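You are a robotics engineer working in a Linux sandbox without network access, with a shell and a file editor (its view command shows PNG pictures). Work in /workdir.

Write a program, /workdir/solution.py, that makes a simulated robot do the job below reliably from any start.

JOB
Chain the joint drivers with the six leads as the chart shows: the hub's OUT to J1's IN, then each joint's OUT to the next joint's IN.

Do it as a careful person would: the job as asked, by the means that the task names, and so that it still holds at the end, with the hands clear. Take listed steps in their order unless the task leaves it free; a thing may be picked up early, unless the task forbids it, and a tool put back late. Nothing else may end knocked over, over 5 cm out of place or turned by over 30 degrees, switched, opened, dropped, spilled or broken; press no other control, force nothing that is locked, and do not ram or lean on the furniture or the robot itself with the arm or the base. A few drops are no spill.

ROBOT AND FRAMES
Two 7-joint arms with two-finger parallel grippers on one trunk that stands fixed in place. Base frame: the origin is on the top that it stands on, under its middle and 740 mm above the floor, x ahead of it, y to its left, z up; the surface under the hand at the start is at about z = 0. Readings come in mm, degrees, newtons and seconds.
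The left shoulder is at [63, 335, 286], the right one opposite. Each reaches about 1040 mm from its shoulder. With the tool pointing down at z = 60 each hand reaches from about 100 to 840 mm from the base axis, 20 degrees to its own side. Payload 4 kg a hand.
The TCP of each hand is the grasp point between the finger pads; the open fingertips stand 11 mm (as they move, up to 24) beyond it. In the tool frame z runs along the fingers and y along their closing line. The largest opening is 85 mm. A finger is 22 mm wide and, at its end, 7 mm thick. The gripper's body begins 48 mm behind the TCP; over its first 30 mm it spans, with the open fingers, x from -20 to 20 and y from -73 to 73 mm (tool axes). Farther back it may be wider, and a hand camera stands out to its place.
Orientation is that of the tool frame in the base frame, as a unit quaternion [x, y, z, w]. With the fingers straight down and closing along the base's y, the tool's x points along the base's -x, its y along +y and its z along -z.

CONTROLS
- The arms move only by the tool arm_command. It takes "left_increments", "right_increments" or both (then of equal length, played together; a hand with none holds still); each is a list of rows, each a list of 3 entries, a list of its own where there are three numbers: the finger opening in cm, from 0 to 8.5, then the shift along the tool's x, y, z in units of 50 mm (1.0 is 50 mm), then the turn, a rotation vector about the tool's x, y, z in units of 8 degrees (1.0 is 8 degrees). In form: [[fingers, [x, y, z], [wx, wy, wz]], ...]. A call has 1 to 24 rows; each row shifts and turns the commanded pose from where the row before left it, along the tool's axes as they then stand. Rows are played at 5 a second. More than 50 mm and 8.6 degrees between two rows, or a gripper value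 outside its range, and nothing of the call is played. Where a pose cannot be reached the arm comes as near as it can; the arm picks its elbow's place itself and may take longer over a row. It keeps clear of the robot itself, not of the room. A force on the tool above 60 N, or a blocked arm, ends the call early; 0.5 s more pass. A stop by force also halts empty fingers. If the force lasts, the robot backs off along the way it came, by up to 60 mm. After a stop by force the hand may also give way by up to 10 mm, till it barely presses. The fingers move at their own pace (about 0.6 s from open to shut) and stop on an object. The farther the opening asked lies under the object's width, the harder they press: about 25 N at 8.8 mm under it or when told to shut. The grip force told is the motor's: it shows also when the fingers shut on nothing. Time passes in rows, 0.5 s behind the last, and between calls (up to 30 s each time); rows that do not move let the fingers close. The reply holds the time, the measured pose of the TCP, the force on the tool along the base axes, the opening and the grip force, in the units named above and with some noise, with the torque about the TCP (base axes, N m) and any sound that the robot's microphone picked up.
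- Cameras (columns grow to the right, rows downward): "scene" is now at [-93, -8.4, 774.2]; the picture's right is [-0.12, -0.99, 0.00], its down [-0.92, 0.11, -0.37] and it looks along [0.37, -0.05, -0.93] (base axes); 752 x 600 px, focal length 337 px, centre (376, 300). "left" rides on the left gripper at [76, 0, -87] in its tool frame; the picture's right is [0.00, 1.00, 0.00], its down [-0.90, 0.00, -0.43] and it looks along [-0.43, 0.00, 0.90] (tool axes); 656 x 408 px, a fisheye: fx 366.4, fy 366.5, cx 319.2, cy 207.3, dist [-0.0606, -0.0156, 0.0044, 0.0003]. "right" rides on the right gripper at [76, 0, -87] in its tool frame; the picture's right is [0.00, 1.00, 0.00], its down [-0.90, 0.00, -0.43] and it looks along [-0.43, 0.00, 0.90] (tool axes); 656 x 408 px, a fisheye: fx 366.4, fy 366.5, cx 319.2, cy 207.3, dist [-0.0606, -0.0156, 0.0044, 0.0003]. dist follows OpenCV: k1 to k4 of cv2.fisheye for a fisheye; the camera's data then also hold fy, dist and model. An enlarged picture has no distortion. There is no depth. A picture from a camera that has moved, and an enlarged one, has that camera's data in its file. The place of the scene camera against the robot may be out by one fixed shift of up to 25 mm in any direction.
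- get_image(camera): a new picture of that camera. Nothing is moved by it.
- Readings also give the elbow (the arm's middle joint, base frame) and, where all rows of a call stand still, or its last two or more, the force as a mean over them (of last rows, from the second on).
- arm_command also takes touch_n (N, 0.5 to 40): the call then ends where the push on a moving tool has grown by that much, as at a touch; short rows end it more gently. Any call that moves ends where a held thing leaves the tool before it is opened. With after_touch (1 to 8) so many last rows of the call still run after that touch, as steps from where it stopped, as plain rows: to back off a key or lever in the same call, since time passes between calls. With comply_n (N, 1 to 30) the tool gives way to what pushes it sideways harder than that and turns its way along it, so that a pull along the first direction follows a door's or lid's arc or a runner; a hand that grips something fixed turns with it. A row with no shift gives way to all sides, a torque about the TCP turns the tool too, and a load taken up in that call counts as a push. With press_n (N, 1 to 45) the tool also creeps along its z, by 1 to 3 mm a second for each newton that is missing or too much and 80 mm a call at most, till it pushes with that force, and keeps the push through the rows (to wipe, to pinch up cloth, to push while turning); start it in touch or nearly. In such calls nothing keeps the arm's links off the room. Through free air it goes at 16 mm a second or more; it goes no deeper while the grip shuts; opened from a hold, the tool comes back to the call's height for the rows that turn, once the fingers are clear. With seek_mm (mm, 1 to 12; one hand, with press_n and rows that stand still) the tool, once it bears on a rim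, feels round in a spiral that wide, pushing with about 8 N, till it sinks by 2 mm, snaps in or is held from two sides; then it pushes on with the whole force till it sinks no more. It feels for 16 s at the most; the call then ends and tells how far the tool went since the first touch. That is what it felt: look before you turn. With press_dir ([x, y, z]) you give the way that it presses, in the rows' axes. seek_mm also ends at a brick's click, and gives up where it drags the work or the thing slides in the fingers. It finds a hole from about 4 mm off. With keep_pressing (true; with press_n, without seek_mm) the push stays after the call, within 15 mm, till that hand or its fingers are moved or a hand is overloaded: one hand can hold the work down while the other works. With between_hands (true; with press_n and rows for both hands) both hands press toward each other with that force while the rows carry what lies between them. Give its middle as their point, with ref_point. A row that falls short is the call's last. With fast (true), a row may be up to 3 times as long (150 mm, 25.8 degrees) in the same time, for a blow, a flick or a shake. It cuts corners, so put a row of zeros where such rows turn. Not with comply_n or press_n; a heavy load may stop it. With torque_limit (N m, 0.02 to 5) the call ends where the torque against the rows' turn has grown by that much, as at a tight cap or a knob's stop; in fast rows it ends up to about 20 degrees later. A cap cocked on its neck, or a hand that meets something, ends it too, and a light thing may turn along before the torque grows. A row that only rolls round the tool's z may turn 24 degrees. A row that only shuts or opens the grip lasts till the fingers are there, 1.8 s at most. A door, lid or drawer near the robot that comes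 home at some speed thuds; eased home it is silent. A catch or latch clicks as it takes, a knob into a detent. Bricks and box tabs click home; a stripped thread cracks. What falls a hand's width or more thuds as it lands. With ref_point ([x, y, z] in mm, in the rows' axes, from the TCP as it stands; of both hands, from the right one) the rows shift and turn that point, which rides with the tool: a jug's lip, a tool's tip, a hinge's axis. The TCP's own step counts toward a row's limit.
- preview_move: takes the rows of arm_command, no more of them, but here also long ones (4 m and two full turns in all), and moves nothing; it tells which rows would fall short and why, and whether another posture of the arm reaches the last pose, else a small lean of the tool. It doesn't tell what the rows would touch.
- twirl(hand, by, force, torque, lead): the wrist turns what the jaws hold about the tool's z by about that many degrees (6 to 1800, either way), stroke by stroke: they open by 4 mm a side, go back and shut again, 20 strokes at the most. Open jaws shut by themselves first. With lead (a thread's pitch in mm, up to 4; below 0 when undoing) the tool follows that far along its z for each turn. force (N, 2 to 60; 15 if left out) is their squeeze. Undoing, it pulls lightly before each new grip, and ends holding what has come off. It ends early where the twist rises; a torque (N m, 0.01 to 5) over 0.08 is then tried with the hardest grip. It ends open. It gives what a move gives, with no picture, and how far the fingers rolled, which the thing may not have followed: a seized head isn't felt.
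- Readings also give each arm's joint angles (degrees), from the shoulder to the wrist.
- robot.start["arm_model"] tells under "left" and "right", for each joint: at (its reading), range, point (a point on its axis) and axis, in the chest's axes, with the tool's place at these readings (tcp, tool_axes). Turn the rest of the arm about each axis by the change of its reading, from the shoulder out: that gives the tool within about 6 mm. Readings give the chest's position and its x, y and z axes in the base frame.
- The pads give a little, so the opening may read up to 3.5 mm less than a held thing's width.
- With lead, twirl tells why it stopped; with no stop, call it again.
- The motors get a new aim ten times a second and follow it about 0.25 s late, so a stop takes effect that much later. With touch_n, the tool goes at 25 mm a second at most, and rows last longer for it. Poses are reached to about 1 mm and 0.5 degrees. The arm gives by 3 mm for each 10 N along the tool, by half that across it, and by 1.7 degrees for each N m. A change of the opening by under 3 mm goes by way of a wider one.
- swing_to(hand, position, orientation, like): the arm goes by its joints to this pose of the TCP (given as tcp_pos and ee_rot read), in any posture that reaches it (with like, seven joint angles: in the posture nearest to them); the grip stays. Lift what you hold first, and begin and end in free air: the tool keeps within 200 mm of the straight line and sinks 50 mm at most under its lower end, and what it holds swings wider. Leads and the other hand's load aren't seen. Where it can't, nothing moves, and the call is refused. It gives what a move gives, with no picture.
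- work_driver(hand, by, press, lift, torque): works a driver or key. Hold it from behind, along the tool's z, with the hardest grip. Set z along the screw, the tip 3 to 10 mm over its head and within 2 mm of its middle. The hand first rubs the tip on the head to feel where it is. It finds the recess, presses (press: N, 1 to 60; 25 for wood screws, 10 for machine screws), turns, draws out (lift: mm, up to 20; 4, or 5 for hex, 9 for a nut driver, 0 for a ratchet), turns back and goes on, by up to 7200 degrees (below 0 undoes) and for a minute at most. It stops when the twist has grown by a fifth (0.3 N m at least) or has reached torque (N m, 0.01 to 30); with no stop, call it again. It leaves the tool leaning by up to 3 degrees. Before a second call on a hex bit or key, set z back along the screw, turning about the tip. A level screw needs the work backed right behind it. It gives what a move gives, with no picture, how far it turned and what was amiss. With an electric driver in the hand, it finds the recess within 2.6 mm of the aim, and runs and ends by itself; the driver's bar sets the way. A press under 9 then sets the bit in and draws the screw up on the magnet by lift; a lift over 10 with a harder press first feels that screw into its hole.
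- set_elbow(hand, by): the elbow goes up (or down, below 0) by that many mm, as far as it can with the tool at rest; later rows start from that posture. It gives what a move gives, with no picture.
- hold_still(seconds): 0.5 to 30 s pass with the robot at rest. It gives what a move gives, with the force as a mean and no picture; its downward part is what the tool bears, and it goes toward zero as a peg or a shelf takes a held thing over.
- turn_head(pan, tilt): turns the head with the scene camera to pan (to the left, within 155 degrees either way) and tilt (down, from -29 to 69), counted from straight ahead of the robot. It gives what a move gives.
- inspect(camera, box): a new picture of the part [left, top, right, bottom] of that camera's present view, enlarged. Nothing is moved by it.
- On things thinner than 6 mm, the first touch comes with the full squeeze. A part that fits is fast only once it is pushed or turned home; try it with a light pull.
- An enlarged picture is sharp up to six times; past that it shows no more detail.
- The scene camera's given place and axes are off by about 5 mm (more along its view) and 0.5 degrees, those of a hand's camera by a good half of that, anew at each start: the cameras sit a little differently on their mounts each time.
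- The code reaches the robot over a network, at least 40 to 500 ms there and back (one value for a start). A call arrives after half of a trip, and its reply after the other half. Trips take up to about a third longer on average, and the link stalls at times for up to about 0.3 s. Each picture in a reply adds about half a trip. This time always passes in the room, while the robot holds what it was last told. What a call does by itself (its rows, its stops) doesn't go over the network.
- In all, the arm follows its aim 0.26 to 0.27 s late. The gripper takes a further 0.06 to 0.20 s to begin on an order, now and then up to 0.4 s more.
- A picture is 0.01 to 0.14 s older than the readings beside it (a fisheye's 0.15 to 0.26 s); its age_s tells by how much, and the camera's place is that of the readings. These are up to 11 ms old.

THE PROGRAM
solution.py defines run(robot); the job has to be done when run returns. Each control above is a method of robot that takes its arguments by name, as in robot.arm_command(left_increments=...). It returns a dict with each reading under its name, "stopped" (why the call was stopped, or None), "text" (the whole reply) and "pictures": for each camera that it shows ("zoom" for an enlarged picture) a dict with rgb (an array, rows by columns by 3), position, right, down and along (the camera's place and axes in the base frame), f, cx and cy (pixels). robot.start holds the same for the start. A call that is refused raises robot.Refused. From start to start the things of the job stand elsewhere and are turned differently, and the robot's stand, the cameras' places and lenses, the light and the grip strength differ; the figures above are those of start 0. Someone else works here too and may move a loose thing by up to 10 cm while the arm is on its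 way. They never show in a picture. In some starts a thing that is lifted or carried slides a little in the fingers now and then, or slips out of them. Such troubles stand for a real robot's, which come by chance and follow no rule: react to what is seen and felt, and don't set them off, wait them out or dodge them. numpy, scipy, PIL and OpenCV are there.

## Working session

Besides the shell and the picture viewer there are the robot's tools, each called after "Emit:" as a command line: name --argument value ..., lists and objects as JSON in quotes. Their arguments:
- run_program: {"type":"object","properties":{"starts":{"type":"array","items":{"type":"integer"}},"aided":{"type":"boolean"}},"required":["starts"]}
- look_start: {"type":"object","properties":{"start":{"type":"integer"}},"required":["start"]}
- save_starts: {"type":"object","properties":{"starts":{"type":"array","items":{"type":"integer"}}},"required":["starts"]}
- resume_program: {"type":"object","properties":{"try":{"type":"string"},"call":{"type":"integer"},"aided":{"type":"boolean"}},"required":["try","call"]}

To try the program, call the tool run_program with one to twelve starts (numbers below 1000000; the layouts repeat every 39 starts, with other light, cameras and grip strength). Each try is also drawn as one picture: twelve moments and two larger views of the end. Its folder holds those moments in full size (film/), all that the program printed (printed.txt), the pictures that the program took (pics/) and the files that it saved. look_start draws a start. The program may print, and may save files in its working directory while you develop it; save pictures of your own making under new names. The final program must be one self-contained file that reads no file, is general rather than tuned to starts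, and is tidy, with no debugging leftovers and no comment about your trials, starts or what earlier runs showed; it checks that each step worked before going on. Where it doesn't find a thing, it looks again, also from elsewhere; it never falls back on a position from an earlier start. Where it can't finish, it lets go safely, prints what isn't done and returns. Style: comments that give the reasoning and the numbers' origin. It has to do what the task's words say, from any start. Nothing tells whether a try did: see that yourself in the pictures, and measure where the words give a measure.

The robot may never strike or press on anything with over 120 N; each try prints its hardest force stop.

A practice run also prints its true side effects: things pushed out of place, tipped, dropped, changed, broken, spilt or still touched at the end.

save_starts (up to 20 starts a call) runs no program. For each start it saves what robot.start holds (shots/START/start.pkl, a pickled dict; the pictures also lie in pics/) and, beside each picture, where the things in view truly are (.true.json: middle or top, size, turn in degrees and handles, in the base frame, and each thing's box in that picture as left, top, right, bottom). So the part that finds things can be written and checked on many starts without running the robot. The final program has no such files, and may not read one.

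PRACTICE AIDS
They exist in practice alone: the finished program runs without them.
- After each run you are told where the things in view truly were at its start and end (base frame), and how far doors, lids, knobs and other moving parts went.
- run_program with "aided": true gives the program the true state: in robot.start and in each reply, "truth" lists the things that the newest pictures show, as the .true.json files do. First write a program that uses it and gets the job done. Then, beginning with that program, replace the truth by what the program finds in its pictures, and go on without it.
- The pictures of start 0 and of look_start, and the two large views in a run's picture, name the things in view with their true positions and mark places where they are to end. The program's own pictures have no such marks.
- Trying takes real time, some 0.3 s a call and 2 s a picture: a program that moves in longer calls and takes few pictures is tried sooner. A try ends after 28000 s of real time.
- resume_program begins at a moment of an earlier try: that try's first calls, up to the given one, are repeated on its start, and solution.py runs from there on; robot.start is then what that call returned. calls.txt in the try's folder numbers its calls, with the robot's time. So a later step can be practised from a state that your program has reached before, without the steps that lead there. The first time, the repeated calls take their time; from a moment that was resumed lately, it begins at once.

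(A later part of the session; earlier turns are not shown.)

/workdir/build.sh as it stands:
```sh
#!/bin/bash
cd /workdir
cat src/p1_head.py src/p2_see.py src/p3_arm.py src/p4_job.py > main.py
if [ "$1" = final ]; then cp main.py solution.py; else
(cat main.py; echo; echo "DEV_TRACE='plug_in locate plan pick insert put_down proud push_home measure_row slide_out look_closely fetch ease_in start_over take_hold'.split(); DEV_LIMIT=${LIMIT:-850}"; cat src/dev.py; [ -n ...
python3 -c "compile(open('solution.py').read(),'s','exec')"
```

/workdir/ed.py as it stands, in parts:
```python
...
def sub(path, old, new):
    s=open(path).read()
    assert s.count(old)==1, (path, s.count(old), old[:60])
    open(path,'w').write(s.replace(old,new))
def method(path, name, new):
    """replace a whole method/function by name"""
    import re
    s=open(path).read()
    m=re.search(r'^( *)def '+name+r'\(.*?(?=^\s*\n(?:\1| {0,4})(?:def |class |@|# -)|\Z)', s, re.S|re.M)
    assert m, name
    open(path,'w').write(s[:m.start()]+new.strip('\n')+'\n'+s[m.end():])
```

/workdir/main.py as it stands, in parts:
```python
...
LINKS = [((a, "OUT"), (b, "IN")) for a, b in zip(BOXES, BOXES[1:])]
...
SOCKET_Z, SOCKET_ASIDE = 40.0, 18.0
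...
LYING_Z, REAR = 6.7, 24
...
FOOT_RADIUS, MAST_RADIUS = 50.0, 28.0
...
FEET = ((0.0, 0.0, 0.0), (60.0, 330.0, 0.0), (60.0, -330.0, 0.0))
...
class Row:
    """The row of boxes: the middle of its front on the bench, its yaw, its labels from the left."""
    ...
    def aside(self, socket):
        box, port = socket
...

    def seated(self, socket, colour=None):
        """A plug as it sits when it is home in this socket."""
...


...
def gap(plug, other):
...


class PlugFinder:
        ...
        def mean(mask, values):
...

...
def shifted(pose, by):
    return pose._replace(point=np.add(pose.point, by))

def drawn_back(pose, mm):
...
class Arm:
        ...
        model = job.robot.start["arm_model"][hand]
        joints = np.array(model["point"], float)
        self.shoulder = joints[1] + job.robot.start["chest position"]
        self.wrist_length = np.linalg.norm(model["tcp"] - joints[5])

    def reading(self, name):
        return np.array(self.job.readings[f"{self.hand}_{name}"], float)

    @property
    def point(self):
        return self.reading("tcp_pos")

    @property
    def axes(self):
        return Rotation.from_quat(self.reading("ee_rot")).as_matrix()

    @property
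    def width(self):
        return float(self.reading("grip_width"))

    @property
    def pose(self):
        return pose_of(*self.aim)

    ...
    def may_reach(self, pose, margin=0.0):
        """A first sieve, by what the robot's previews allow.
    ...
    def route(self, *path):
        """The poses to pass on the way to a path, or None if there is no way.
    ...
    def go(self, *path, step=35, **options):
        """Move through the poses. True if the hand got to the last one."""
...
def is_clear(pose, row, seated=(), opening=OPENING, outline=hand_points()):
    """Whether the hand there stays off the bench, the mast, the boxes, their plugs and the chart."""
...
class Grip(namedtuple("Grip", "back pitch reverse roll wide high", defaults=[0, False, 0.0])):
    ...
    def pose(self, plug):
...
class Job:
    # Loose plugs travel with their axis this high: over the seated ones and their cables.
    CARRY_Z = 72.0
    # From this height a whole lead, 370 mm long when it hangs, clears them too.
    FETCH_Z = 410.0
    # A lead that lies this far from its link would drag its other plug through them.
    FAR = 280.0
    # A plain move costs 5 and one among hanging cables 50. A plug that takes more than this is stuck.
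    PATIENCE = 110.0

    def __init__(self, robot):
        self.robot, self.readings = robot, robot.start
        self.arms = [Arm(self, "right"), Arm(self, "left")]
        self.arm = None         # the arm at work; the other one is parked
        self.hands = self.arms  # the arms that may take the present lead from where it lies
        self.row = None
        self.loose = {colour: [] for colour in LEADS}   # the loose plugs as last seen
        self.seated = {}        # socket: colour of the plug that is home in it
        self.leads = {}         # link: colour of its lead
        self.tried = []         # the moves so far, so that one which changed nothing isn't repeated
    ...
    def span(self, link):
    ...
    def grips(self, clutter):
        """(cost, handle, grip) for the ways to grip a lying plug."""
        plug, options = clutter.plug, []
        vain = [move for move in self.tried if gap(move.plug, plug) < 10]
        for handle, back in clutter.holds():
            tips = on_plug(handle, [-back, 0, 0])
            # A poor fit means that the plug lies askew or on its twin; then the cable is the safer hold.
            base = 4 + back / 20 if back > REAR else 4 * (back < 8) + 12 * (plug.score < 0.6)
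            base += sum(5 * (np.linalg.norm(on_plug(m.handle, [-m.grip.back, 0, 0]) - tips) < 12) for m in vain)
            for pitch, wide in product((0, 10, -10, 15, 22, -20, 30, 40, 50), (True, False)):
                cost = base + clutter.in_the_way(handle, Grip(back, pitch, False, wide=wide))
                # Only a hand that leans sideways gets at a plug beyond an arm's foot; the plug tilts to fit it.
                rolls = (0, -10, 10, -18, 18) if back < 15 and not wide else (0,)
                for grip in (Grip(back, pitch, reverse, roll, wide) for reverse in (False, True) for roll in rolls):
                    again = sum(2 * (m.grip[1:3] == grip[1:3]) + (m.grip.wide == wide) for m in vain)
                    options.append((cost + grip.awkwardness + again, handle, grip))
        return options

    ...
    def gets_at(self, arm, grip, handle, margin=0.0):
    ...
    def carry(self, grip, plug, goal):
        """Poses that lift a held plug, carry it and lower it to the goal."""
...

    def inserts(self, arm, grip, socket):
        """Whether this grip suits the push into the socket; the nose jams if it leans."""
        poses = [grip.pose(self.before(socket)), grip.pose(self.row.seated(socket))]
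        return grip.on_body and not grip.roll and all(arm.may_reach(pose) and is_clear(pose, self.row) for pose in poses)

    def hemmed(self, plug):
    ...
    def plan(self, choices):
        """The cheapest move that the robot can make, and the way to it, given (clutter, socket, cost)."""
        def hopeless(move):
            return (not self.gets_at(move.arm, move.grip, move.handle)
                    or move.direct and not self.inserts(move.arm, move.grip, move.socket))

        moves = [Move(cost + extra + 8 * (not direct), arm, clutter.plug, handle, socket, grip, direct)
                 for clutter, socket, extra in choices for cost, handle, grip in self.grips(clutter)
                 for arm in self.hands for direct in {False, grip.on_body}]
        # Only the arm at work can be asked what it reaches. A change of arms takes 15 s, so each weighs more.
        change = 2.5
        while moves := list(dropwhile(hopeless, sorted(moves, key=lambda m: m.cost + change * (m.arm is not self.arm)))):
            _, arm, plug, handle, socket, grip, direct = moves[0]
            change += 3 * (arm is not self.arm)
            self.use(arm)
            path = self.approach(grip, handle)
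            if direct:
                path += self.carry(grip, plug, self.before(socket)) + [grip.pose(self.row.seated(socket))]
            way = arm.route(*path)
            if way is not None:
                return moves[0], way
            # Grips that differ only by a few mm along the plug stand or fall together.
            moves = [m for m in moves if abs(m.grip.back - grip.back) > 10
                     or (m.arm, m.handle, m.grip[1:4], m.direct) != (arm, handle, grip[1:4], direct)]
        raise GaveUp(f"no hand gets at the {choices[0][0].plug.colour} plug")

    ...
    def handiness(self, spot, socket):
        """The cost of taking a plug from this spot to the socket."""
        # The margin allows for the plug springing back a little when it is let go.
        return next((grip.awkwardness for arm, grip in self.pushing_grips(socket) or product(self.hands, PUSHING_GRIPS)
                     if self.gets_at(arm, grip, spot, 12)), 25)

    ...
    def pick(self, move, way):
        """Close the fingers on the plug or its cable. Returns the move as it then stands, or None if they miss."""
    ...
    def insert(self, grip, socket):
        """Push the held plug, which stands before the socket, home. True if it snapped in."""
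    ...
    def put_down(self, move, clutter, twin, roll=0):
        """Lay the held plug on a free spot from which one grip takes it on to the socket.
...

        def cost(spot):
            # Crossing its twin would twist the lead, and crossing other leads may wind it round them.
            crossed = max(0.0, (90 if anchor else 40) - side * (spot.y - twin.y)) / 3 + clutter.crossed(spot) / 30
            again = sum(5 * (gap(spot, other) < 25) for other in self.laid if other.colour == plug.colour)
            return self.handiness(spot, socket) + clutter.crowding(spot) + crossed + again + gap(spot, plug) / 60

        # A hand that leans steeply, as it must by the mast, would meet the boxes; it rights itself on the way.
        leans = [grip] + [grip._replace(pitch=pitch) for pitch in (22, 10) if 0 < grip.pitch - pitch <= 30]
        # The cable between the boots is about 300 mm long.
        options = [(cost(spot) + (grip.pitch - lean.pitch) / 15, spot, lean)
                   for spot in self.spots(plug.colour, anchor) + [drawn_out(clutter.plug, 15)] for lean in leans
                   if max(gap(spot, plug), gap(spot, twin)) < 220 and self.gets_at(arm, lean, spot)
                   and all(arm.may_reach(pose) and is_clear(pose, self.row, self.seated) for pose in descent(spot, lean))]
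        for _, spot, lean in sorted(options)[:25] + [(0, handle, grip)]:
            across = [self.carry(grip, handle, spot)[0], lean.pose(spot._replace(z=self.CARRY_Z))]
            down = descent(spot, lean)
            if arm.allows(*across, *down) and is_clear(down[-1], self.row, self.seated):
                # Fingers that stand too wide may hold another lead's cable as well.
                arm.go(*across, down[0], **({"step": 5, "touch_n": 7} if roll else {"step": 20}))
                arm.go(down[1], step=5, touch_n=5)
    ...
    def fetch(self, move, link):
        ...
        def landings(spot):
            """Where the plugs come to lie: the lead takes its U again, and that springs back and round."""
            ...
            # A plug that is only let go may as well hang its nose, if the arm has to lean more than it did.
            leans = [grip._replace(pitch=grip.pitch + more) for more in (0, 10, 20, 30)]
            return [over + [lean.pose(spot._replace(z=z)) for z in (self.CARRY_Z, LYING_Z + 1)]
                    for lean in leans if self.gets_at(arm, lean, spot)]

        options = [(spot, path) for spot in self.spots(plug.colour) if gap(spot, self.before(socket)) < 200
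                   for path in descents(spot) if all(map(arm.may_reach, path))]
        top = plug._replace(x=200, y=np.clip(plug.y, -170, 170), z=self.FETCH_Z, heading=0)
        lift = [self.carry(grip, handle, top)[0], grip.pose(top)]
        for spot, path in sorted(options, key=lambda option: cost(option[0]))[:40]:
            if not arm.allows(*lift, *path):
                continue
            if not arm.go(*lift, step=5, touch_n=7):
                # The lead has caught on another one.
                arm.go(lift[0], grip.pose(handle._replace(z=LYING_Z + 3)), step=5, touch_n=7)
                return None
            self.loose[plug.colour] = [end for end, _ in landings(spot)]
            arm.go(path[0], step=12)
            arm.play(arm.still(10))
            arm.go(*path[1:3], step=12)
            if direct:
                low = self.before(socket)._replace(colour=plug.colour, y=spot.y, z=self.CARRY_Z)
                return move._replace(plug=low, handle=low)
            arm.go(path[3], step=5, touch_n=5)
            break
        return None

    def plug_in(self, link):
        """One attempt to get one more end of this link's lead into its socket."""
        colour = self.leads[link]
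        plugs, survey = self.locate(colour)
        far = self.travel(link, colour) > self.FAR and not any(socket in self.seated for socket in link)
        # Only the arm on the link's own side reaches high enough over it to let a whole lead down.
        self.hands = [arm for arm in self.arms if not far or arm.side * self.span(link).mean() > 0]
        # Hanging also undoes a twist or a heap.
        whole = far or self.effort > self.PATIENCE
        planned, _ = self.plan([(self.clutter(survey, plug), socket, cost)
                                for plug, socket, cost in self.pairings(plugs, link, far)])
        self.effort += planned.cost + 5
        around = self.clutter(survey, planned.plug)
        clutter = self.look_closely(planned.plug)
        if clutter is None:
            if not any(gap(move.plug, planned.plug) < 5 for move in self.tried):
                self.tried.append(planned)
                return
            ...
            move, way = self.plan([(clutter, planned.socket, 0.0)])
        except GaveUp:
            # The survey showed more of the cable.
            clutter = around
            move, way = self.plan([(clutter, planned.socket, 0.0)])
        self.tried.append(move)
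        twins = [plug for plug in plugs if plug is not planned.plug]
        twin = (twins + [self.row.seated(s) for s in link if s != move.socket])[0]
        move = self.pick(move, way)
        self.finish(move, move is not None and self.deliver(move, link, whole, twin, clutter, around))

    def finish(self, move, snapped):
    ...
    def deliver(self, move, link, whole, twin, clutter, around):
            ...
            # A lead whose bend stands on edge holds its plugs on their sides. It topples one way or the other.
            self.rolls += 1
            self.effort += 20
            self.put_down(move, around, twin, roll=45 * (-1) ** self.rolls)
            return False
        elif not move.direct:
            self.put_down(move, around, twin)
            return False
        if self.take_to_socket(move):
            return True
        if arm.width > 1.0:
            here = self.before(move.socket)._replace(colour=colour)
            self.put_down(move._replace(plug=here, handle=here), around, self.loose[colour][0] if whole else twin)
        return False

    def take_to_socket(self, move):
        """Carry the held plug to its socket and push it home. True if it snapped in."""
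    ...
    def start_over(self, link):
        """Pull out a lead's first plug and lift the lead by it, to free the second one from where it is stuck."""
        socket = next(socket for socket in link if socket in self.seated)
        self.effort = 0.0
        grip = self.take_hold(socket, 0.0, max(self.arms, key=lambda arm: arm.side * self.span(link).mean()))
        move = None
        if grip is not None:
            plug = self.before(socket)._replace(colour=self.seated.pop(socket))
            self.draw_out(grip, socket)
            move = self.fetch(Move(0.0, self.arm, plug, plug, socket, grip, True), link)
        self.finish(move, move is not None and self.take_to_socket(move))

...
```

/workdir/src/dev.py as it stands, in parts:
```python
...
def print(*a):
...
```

View /workdir/tmp/m.png

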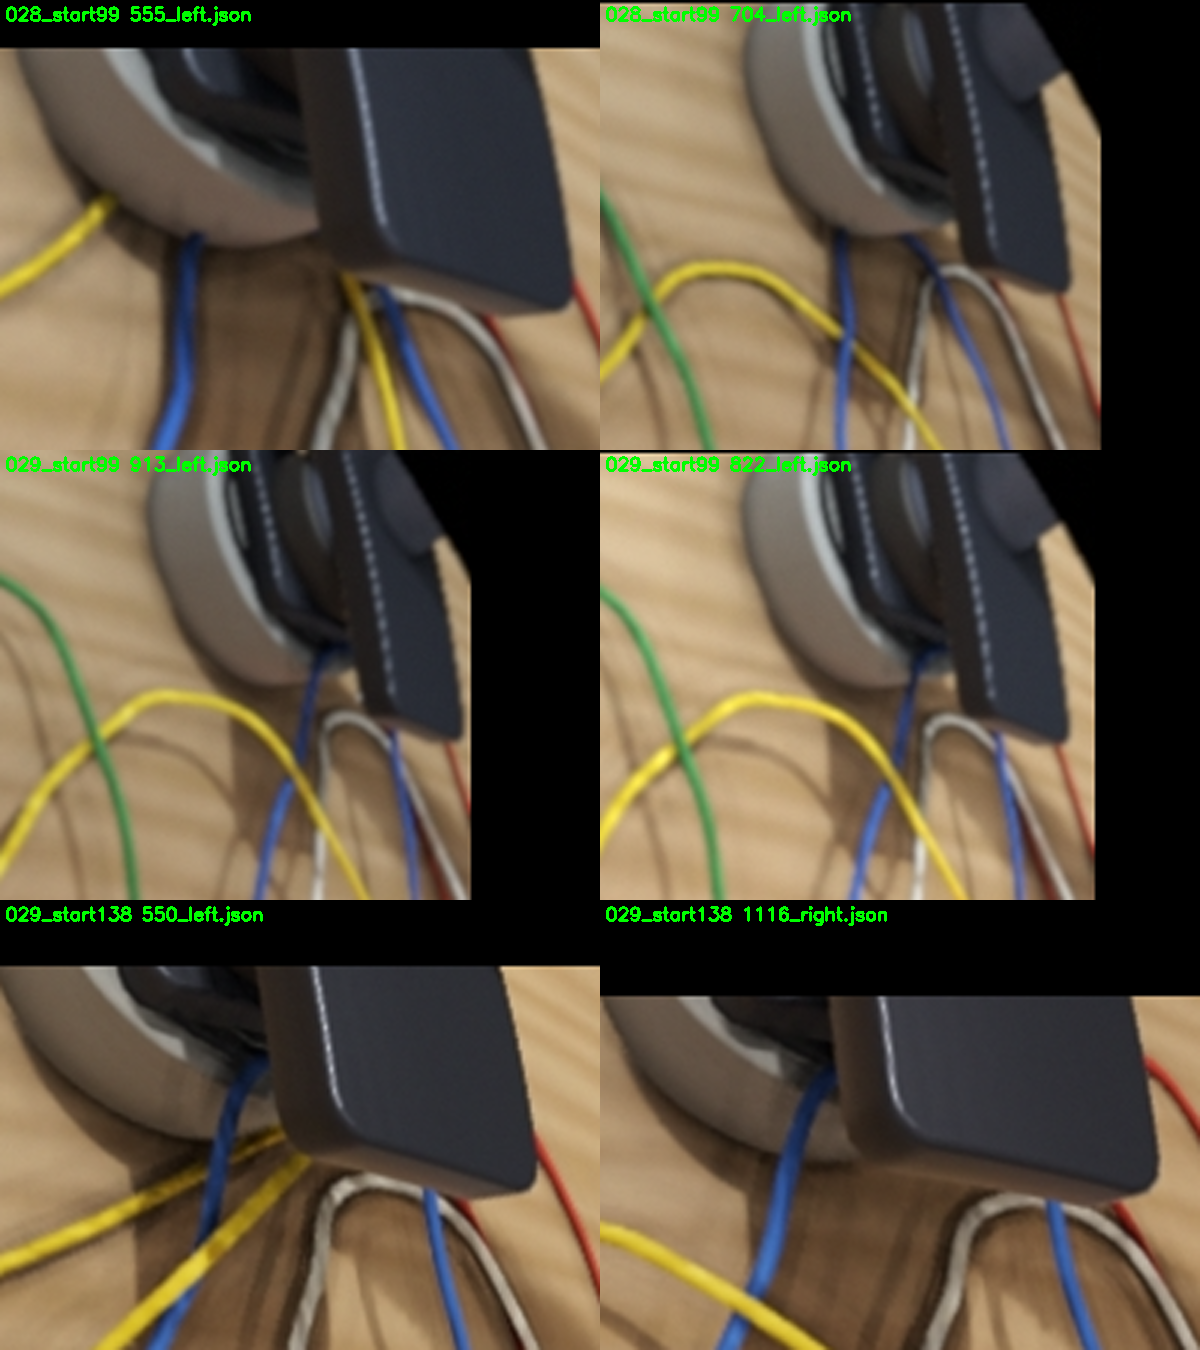

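```bash
cd /workdir && sed -n 1111,1170p runs/029_start138/dev.log | cut -c1-210 | grep -v "preview\|get_image" | cut -c1-170 | tail -32; echo ......; sed -n 1341,1352p runs/029_start138/dev.log | cut -c1-200; cat mo.py
```

```text
   #787 t1273 swing l  [230.2  -0.4 339.7] F [ 1.   0.1 -0.8] w 85.0 q [ 60   9  -4  91   1  80 117]  
   #789 t1277 arm_c l  [ 212.  -316.5  142.4] F [ 0.2 -0.4  0.4] w 85.0 q [ 68  63  -8  34  -7  88 108]  
< look_closely C:pur(177.7,-391.7,7,h-9.8,s0.93)
> plan [[C:pur(177.7,-391.7,7,h-9.8,s0.93) [J4 OUT] 0.0]] 
   #791 t1281 arm_c l  [ 211.4 -316.3  200.9] F [-0.6 -0.7  0.3] w 85.0 q [ 68  62  -9  26  -7  97 107]  
   #792 t1282 arm_c l  [ 211.5 -316.   200.3] F [ 0.5 -0.1 -0.5] w 85.0 q [ 68  62  -9  25  -7  97 107]  
   #793 t1283 arm_c l  [ 212.7 -316.8  199.3] F [ 1.3  0.7 -0.1] w 85.0 q [ 69  63  -8  23  -7  98 106]  
   #794 t1286 arm_c l  [230.5 -27.4 383.9] F [ 0.2 -0.1  0.6] w 85.0 q [ 59  12  -6  80   1  89 114]  
   #795 t1287 arm_c l  [230.4 -27.6 383.9] F [-0.4 -0.1  0.2] w 85.0 q [ 59  12  -6  79   1  89 114]  
   #796 t1288 arm_c l  [230.  -24.5 378.4] F [-0.9 -0.7 -0.8] w 85.0 q [ 59  11  -6  81   1  88 114]  
   #797 t1290 arm_c l  [229.9 -24.5 378.5] F [-0.3 -0.9 -0.2] w 85.0 q [ 59  11  -6  81   1  88 114]  
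   #798 t1295 swing l  [330.3 600.1 379.5] F [-0.9  0.2 -0.6] w 85.0 q [-45   9   0  83   0  88 136]  
   #799 t1301 swing r  [230.    0.4 339.7] F [-0.5 -0.9  0. ] w 84.8 q [ 57   9  -7  91   1  80 116]  
< plan [M(21.7 right pur(177.7,-391.7,7,h-9.8,s0.93) ('J4', 'OUT') G(14, 22, False, False)r10 False) []]
> pick M(21.7 right pur(177.7,-391.7,7,h-9.8,s0.93) ('J4', 'OUT') G(14, 22, False, False)r10 False) [] 
   #805 t1309 arm_c r  [ 194.6 -407.    86.3] F [-0.3  0.7 -0.9] w 22.3 q [-80  57 -78 134  45  67 138]  
   #806 t1310 arm_c r  [ 194.3 -408.1   86.2] F [-0.1  0.5  0.1] w 22.3 q [-80  57 -78 134  45  67 139]  
   #807 t1312 arm_c r  [ 191.6 -407.1   86.1] F [ 0.4 -0.5 -0.6] w 22.3 q [-80  56 -78 135  46  66 138]  
   #808 t1315 arm_c r {'touch_n': 6} [ 169.6 -393.7   29.6] F [-0.7  0.4 -0.1] w 22.3 q [-75  62 -68 142  59  57 129]  
   #809 t1316 arm_c r  [ 169.7 -393.8   29.7] F [ 0.1  0.2 -0.8] w 22.3 q [-75  62 -68 142  59  57 129]  
   #810 t1317 arm_c r {'touch_n': 6} [ 172.9 -394.4   30.7] F [-0.4  0.3  0. ] w 22.3 q [-75  62 -68 141  58  58 129]  
   #811 t1319 arm_c r  [ 172.8 -394.3   30.9] F [0.5 0.1 1.9] w 16.0 q [-75  62 -68 141  58  58 129]  
< pick M(21.7 right pur(177.7,-391.7,7,h-9.8,s0.93) ('J4', 'OUT') G(14, 22, False, False)r10 False)
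> put_down M(21.7 right pur(177.7,-391.7,7,h-9.8,s0.93) ('J4', 'OUT') G(14, 22, False, False)r10 False) C:pur(177.5,-392.5,7,h-9.0,s0.91) pur(169.5,-444.3,7,h-10.5,s0.90)
   #813 t1322 arm_c r  [ 177.  -403.4   96.8] F [0.  0.2 0. ] w 16.0 q [-78  55 -81 137  45  69 142]  
   #814 t1326 arm_c r {'touch_n': 5} [ 175.9 -403.7   32.6] F [-0.3  0.8  0.6] w 16.0 q [-72  63 -69 140  59  62 135]  
< put_down None
   #815 t1328 arm_c r  [ 176.  -403.8   32.6] F [-0.1  0.5 -0.2] w 21.4 q [-72  63 -69 140  59  62 135]  
   #816 t1332 arm_c r {'touch_n': 5} [ 199.6 -412.1   85.7] F [ 0.3 -0.2  0.2] w 21.4 q [-76  57 -78 133  47  70 144]  
< plug_in None
> plug_in [[J4 OUT] [J5 IN]] 
> locate purple 
......
> plug_in [[J4 OUT] [J5 IN]] 
> locate purple 
   #947 preview l every row is in reach
   #948 t1585 arm_c l  [ 161.2 -228.6  216.1] F [ 0.5 -0.4  0.5] w 84.5 q [ 60  46 -28  62   5  79  99]  
   #949 t1586 arm_c l  [ 161.3 -228.3  216.1] F [-0.1  0.  -0.6] w 84.5 q [ 60  45 -28  62   5  79  99]  
   #950 t1587 arm_c l  [ 162.3 -231.7  215.2] F [0.5 0.2 0.2] w 84.5 q [ 60  46 -28  61   5  80  99]  
   #951 get_image {'camera': 'left'}
< locate [[pur(187.6,-349.8,7,h-46.0,s0.84)] _]
> plan [[C:pur(187.6,-349.8,7,h-46.0,s0.84) [J5 IN] 0.0]] 
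> start_over [[J4 OUT] [J5 IN]] 
> take_hold [J4 OUT] 0.0 right 
   #952 t1593 arm_c l  [229.9 -28.7 378.4] F [-0.9  0.1 -0.3] w 84.5 q [ 44  13 -26  80   6  88 110]  
import sys,cv2,numpy as np,glob,re
# mo.py RUN n n n ... : montage of the pictures taken at these dev.log call numbers (nearest later picture)
run=sys.argv[1]
log=[int(m.group(1)) for m in re.finditer(r'#(\d+) (?:get_image|inspect)',open(f'runs/{run}/dev.log').read())]
pics=[f for f in sorted(glob.glob(f'runs/{run}/pics/*.png'),key=lambda f:int(f.split('/')[-1].split('_')[0])) if not f.split('/')[-1].startswith('000')]
ims=[]
for n in map(int,sys.argv[2:]):
    i=next(i for i,k in enumerate(log) if k>=n)
    im=cv2.resize(cv2.imread(pics[i]),(656,408),interpolation=cv2.INTER_AREA); cv2.putText(im,f'#{log[i]}',(5,400),0,0.7,(0,255,0),2); ims.append(im); print(log[i],pics[i])
if len(ims)%2: ims.append(ims[0]*0)
cv2.imwrite('tmp/m.png',np.vstack([np.hstack(ims[i:i+2]) for i in range(0,len(ims),2)]))
```

```bash
cd /workdir && python3 sm.py 028_start99,027_start99 4 12 | cut -c1-160; grep -n "get_image" runs/029_start138/dev.log | awk -F'#' '{print $2}' | awk '$1>200 && $1<380{printf "%s ", $1}'; echo; python3 mo.py 029_start138 208 231 267 270 309 332 376 379
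```

```text
== 028_start99
4 L236 #175 t287 ~ ~ ~ ~ ~ ~ r whi(87,-5,h-62,0.81) J1I c40.2 g125/-10 stg slide(95,12)
5 L295 #220 t368 START-OVER ~ ~ POP#235 FETCH in
6 L343 #257 t454 l whi(163,-13,h-37,0.84) J1I c1.5 g17/10 dir in
7 L391 #289 t500 l blu(113,-25,h34,0.99) J2I c15.2 g24/40n stg put
8 L429 #314 t540 l blu(158,-25,h17,0.99) J2I c2.6 g20/10 dir in
9 L481 #349 t587 l blu(206,-92,h-11,0.96) J1O c9.2 g14/-10Rn dir touch#370 high+3.6 ->stg put touch#374
10 L522 #377 t627 l blu(139,-128,h-61,0.81) J1O c22.6 g65/15 stg slide(156,-81)
11 L561 #402 t662 l blu(153,-87,h-63,0.88) J1O c12.0 g-12/0 stg touch#415 seek high+0.7 put
== 027_start99
4 L225 #164 t250 r whi(93,8,h-71,0.86) J1I c18.8 g75/-20 stg slide(162,23)
5 L265 #190 t287 r whi(189,48,h-34,0.91) J1I c1.0 g14/-10 dir in
6 L321 #229 t342 ~ ~ l blu(114,-25,h36,0.99) J2I c15.2 g24/40n stg put
7 L364 #259 t397 l blu(160,-27,h16,0.99) J2I c3.0 g17/10n dir in
8 L413 #291 t441 l blu(206,-98,h-13,0.96) J1O c2.5 g14/-10n dir EASE-FAIL NOT-IN put touch#328
9 L471 #332 t506 l blu(208,99,h31,0.63) J1O c18.2 g75/10n stg slide(210,64)
10 L506 #353 t535 ~ ~ NOTSEEN
11 L556 #394 t584 START-OVER ~ ~ POP#411 FETCH in
207 210 216 233 239 266 271 277 313 319 336 342 375 378 
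210 runs/029_start138/pics/246_right.png
233 runs/029_start138/pics/270_right.png
271 runs/029_start138/pics/311_right.png
271 runs/029_start138/pics/311_right.png
313 runs/029_start138/pics/355_right.png
336 runs/029_start138/pics/380_right.png
378 runs/029_start138/pics/424_right.png
384 runs/029_start138/pics/430_right.png
```

View /workdir/tmp/m.png

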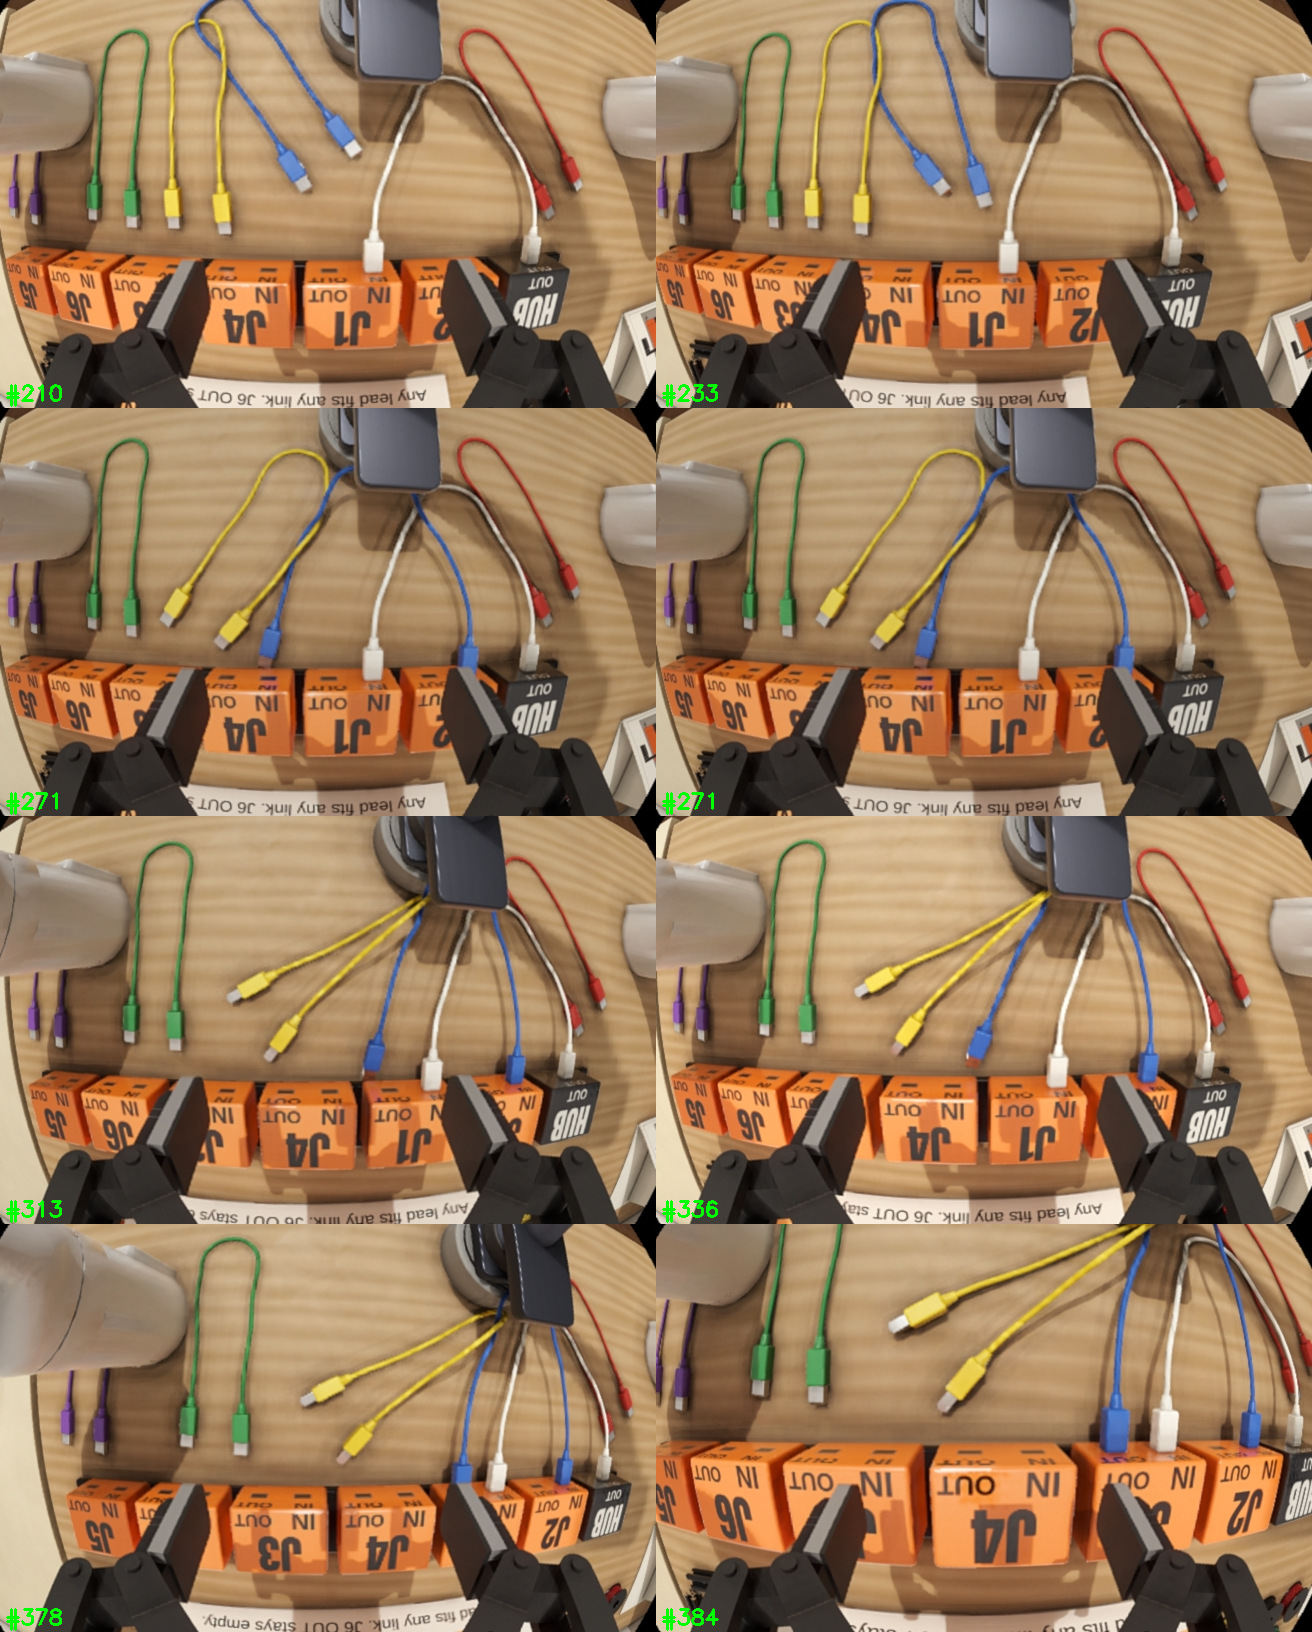

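```bash
cd /workdir && cat ed.py && cat > tmp/e3.py <<'E'
from ed import *
sub(A, '''    @property
    def opening(self):
        # A plug's place''', '''    @property
    def level(self):
        """A plug tilts to fit the pads, so it is upright again once the hand's sideways lean is undone."""
        return self._replace(roll=0)

    @property
    def opening(self):
        # A plug's place''')
sub(J, "# Only a hand that leans sideways gets at a plug beyond an arm's foot; the plug tilts to fit it.",
       "# Only a hand that leans sideways gets at a plug beyond an arm's foot.")
method(J, 'carry', '''    def carry(self, grip, plug, goal, height=CARRY_Z):
        """Poses that lift a held plug, carry it and lower it to the goal."""
        lift, over = height - plug.z, goal._replace(z=height)
        up = drawn_back(grip.pose(plug), lift) if grip.pitch > 25 else shifted(grip.pose(plug), [0, 0, lift])
        # The straight way to a socket right before an arm's foot would graze that foot.
        tight = any(np.hypot(goal.x - x, goal.y - y) < 160 for x, y, _ in FEET[1:])
        return [up, *map(grip.level.pose, [over._replace(y=plug.y)] * tight + [over, goal])]
''')
method(J, 'inserts', '''    def inserts(self, arm, grip, socket):
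        """Whether this grip suits the push into the socket."""
        poses = map(grip.level.pose, (self.before(socket), self.row.seated(socket)))
        return grip.on_body and all(arm.may_reach(pose) and is_clear(pose, self.row) for pose in poses)
''')
sub(J, "+ [grip.pose(self.row.seated(socket))]\n            way = arm.route(*path)", "+ [grip.level.pose(self.row.seated(socket))]\n            way = arm.route(*path)")
sub(J, "leans = [grip] + [grip._replace(pitch=pitch) for pitch in (22, 10) if 0 < grip.pitch - pitch <= 30]",
       "leans = {grip, grip.level} | {grip.level._replace(pitch=p) for p in (22, 10) if 0 < grip.pitch - p <= 30}")
sub(J, "options = [(cost(spot) + (grip.pitch - lean.pitch) / 15, spot, lean)", "options = [(cost(spot) + (grip.pitch - lean.pitch) / 15 + abs(lean.roll) / 5, spot, lean)")
sub(J, "if max(gap(spot, plug), gap(spot, twin)) < 220 and self.gets_at(arm, lean, spot)", "if gap(spot, twin) < 220 and self.gets_at(arm, lean, spot)")
sub(J, '''        _, arm, plug, handle, socket, grip, direct = move
        other, self.hands, self.effort = link[socket == link[0]], self.arms, 0.0
        side = np.sign(self.row.aside(other) - self.row.aside(socket))
        # With the inner socket filled first, the other plug would be pushed toward an arm's foot.
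        direct = direct and side * self.span(link).mean() < 0

''', '''        _, arm, plug, handle, socket, _, direct = move
        grip, other, self.hands, self.effort = move.grip.level, link[socket == link[0]], self.arms, 0.0
        side = np.sign(self.row.aside(other) - self.row.aside(socket))

''')
sub(J, '''        def cost(spot):
            total = sum(self.handiness(*landing)''', '''        # With the inner socket filled first, the other plug may be pushed too close to an arm's foot.
        if direct and side * self.span(link).mean() > 0:
            direct = self.handiness(*landings(self.before(socket)._replace(z=LYING_Z))[0]) < self.UNHANDY

        def cost(spot):
            total = sum(self.handiness(*landing)''')
sub(J, "lift = [self.carry(grip, handle, top)[0], grip.pose(top)]", "lift = [self.carry(move.grip, handle, top)[0], grip.pose(top)]")
sub(J, "arm.go(lift[0], grip.pose(handle._replace(z=LYING_Z + 3)), step=5, touch_n=7)", "arm.go(lift[0], move.grip.pose(handle._replace(z=LYING_Z + 3)), step=5, touch_n=7)")
sub(J, "return move._replace(plug=low, handle=low)", "return move._replace(plug=low, handle=low, grip=grip)")
sub(J, "if self.gets_at(arm, grip, spot, 12)), 25)", "if self.gets_at(arm, grip, spot, 12)), self.UNHANDY)")
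sub(J, '''    PATIENCE = 110.0
''', '''    PATIENCE = 110.0
    # The cost of a spot from which no single grip takes a plug to its socket.
    UNHANDY = 25.0
''')
sub(J, '''        # Hanging also undoes a twist or a heap.
        whole = far or self.effort > self.PATIENCE
        planned, _ =''', '''        stuck = self.effort > self.PATIENCE
        planned, _ =''')
sub(J, '''        move = self.pick(move, way)
        self.finish(''', '''        # Hanging also undoes a twist or a heap, and gets the other plug out from behind an arm's foot.
        whole = far or stuck or bool(move.grip.roll and twins)
        move = self.pick(move, way)
        self.finish(''')
sub(J, '''            self.put_down(move._replace(plug=here, handle=here), around, self.loose[colour][0] if whole else twin)''',
'''            move = move._replace(plug=here, handle=here, grip=grip.level)
            self.put_down(move, around, self.loose[colour][0] if whole else twin)''')
sub(J, "        if self.take_to_socket(move):\n", "        if self.take_to_socket(move, link):\n")
sub(J, "self.take_to_socket(move))", "self.take_to_socket(move, link))")
method(J, 'take_to_socket', '''    def take_to_socket(self, move, link):
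        """Carry the held plug to its socket and push it home. True if it snapped in."""
        arm, grip, before = move.arm, move.grip.level, self.before(move.socket)
        # A loop reaches up to 186 mm out from the boxes. If that is as far as the mast, it would lodge on the mast's
        # foot when it is lifted, so its plug stays low unless there is a seated one to pass.
        by_mast = np.hypot(self.row.middle[0] - 186, self.span(link).mean()) < FOOT_RADIUS
        low, high = sorted((move.handle.y, before.y))
        free = not any(low - 20 < self.row.seated(socket).y < high + 20 for socket in self.seated)
        *across, end = self.carry(move.grip, move.handle, before, SOCKET_Z if by_mast and free else self.CARRY_Z)
        return (arm.go(*across, step=20) and arm.go(end, step=5, touch_n=7)
                and arm.width > 10 and self.insert(grip, move.socket))
''')
E
PYTHONPATH=. python3 tmp/e3.py && LIMIT=3200 ./build.sh && cat tmp/t_roll.py
```

```text
A='src/p3_arm.py'; J='src/p4_job.py'; S='src/p2_see.py'; H='src/p1_head.py'; D='src/dev.py'
def sub(path, old, new):
    s=open(path).read()
    assert s.count(old)==1, (path, s.count(old), old[:60])
    open(path,'w').write(s.replace(old,new))
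def method(path, name, new):
    """replace a whole method/function by name"""
    import re
    s=open(path).read()
    m=re.search(r'^( *)def '+name+r'\(.*?(?=^\s*\n(?:\1| {0,4})(?:def |class |@|# -)|\Z)', s, re.S|re.M)
    assert m, name
    open(path,'w').write(s[:m.start()]+new.strip('\n')+'\n'+s[m.end():])
import sys; sys.path.insert(0,'/workdir/tmp')
from rp import *
job=Job(R); job.row=Row((216.2,-110),0,"HUB J2 J1 J4 J3 J6 J5".split())
for p in (Plug('purple',177,-390.7,LYING_Z,-11,1),Plug('purple',168,-442,LYING_Z,-11,1)):
  for arm in job.arms:
    print(p.y,arm.hand,[f'{b}/{pi}{"R"*rv}r{ro}' for b in (14,24,3,-12) for pi in (0,10,-10,15,22,-20,30,40) for rv in (0,1) for ro in (0,-10,10,-18,18) if job.gets_at(arm,Grip(b,pi,bool(rv),ro),p)])
for fx,my,ys in ((216.5,-110,range(-280,-481,-20)),(216.5,-10,range(220,381,20))):
  job.row=Row((fx,my),0,"HUB J2 J1 J4 J3 J6 J5".split())
  for h in (-30,0,30):
    print(fx,my,'heading',h,list(ys))
    for x in range(190,89,-20):
        o=''
        for y in ys:
            p=Plug('purple',x,y,LYING_Z,h,1); s=''
            for arm in job.arms:
                ok=lambda rolls: any(job.gets_at(arm,Grip(b,pi,bool(rv),ro),p) for b in (14,3,-12) for pi in (0,10,-10,15,22,30) for rv in (0,1) for ro in rolls)
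                s+= arm.hand[0].upper() if ok((0,)) else arm.hand[0] if ok((-10*arm.side,-18*arm.side)) else '.'
            o+=' '+s
        print(x,o)
```

```bash
cd /workdir && cat > tmp/t_land.py <<'E'
import sys; sys.path.insert(0,'/workdir/tmp')
from rp import *
for fx,my in ((218,-110),(218,-60),(218,-10),(268,-110),(268,-60),(268,-10)):
  job=Job(R); job.row=Row((fx,my),0,"HUB J2 J1 J4 J3 J6 J5".split()); o=[]
  for link in LINKS:
    socket=min(link,key=lambda s:np.sign(job.span(link).mean())*job.row.seated(s).y); other=link[socket==link[0]]
    side=np.sign(job.row.aside(other)-job.row.aside(socket)); b=job.before(socket)
    land=b._replace(x=b.x-55,y=b.y+side*98,z=LYING_Z,heading=side*52)
    o.append(f'{socket[0]}{socket[1][0]}({land.x:.0f},{land.y:.0f}):{job.handiness(land,other):.1f}')
  print(fx,my,*o)
E
python3 tmp/t_land.py; python3 sm.py 029_start70 | grep -v "c[0-4]\.[0-9] g[0-9]*/-\?[0-9]*R\?n\? dir in$" | cut -c1-160
```

```text
218 -110 J1I(146,92):3.0 J1O(146,56):3.0 J2O(146,-54):3.0 J4I(146,-190):1.5 J4O(146,-226):4.5 J6I(146,-362):25.0
218 -60 J1I(146,142):1.5 J1O(146,106):3.0 J2O(146,-4):5.4 J4I(146,-140):1.5 J4O(146,-176):4.5 J6I(146,-312):25.0
218 -10 J1I(146,192):1.5 J1O(146,156):1.5 J3I(146,20):5.4 J4I(146,-90):3.0 J4O(146,-126):3.0 J6I(146,-262):25.0
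268 -110 J1I(196,92):1.5 J1O(196,56):1.5 J2O(196,-54):1.5 J4I(196,-190):1.5 J4O(196,-226):1.5 J6I(196,-362):25.0
268 -60 J1I(196,142):1.5 J1O(196,106):1.5 J2O(196,-4):1.5 J4I(196,-140):1.5 J4O(196,-176):1.5 J6I(196,-312):1.5
268 -10 J1I(196,192):1.5 J1O(196,156):1.5 J3I(196,20):1.5 J4I(196,-90):1.5 J4O(196,-126):1.5 J6I(196,-262):1.5
== 029_start70
5 L284 #200 t312 ~ ~ l yel(146,-135,h-74,0.84) J3I c0.0 g14/0 dir seek in
6 L341 #241 t386 l gre(142,-231,h2,0.92) J4I c11.8 g14/0Rn dir touch#260 seek high+-0.4 ->stg put
7 L382 #269 t433 l gre(142,-181,h-41,0.93) J4I c12.6 g24/0n dir touch#288 MISS
8 L415 #290 t467 l gre(143,-182,h-41,0.94) J4I c17.9 g24/-10n dir touch#310 seek high+0.5 ->stg slide(128,-168) ROLL
10 L544 #386 t622 l gre(182,-96,h-89,0.58) J3O c23.3 g115/30n stg MISS
11 L579 #410 t654 l gre(174,-99,h-83,0.74) J3O c14.5 g-12/0n stg MISS
12 L611 #430 t684 l gre(173,-101,h-84,0.66) J3O c17.6 g3/22n stg put
13 L647 #452 t725 l gre(163,-137,h-55,0.89) J3O c0.0 g14/0 dir ROLL
14 L694 #485 t777 l gre(179,-112,h-46,0.70) J3O c1.5 g14/0n dir ROLL
15 L763 #540 t845 START-OVER ~ ~ POP#552 FETCH touch#566
16 L797 #568 t933 ~ ~ l gre(223,-163,h30,0.90) J4I c0.0 g14/0 dir EASE in
17 L864 #616 t1014 l gre(61,-151,h-171,0.88) J3O c0.0 g14/0 dir ROLL
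21 L1047 #737 t1206 ~ ~ r red(206,238,h25,0.80) J6I c14.2 g45/0 stg put
22 L1094 #771 t1268 r red(219,227,h34,0.85) J5O c24.5 g3/10nr-10 stg touch#789 seek put touch#796
23 L1135 #798 t1317 r red(213,220,h23,0.83) J5O c5.7 g24/15n dir FETCH in ~ ~
24 L1217 #861 t1438 l red(161,-194,h57,0.89) J6I c0.0 g14/0 dir in ~ ~ ~
```

```bash
cd /workdir && cp -r src bak/src_030
```

```text
(no output)
```

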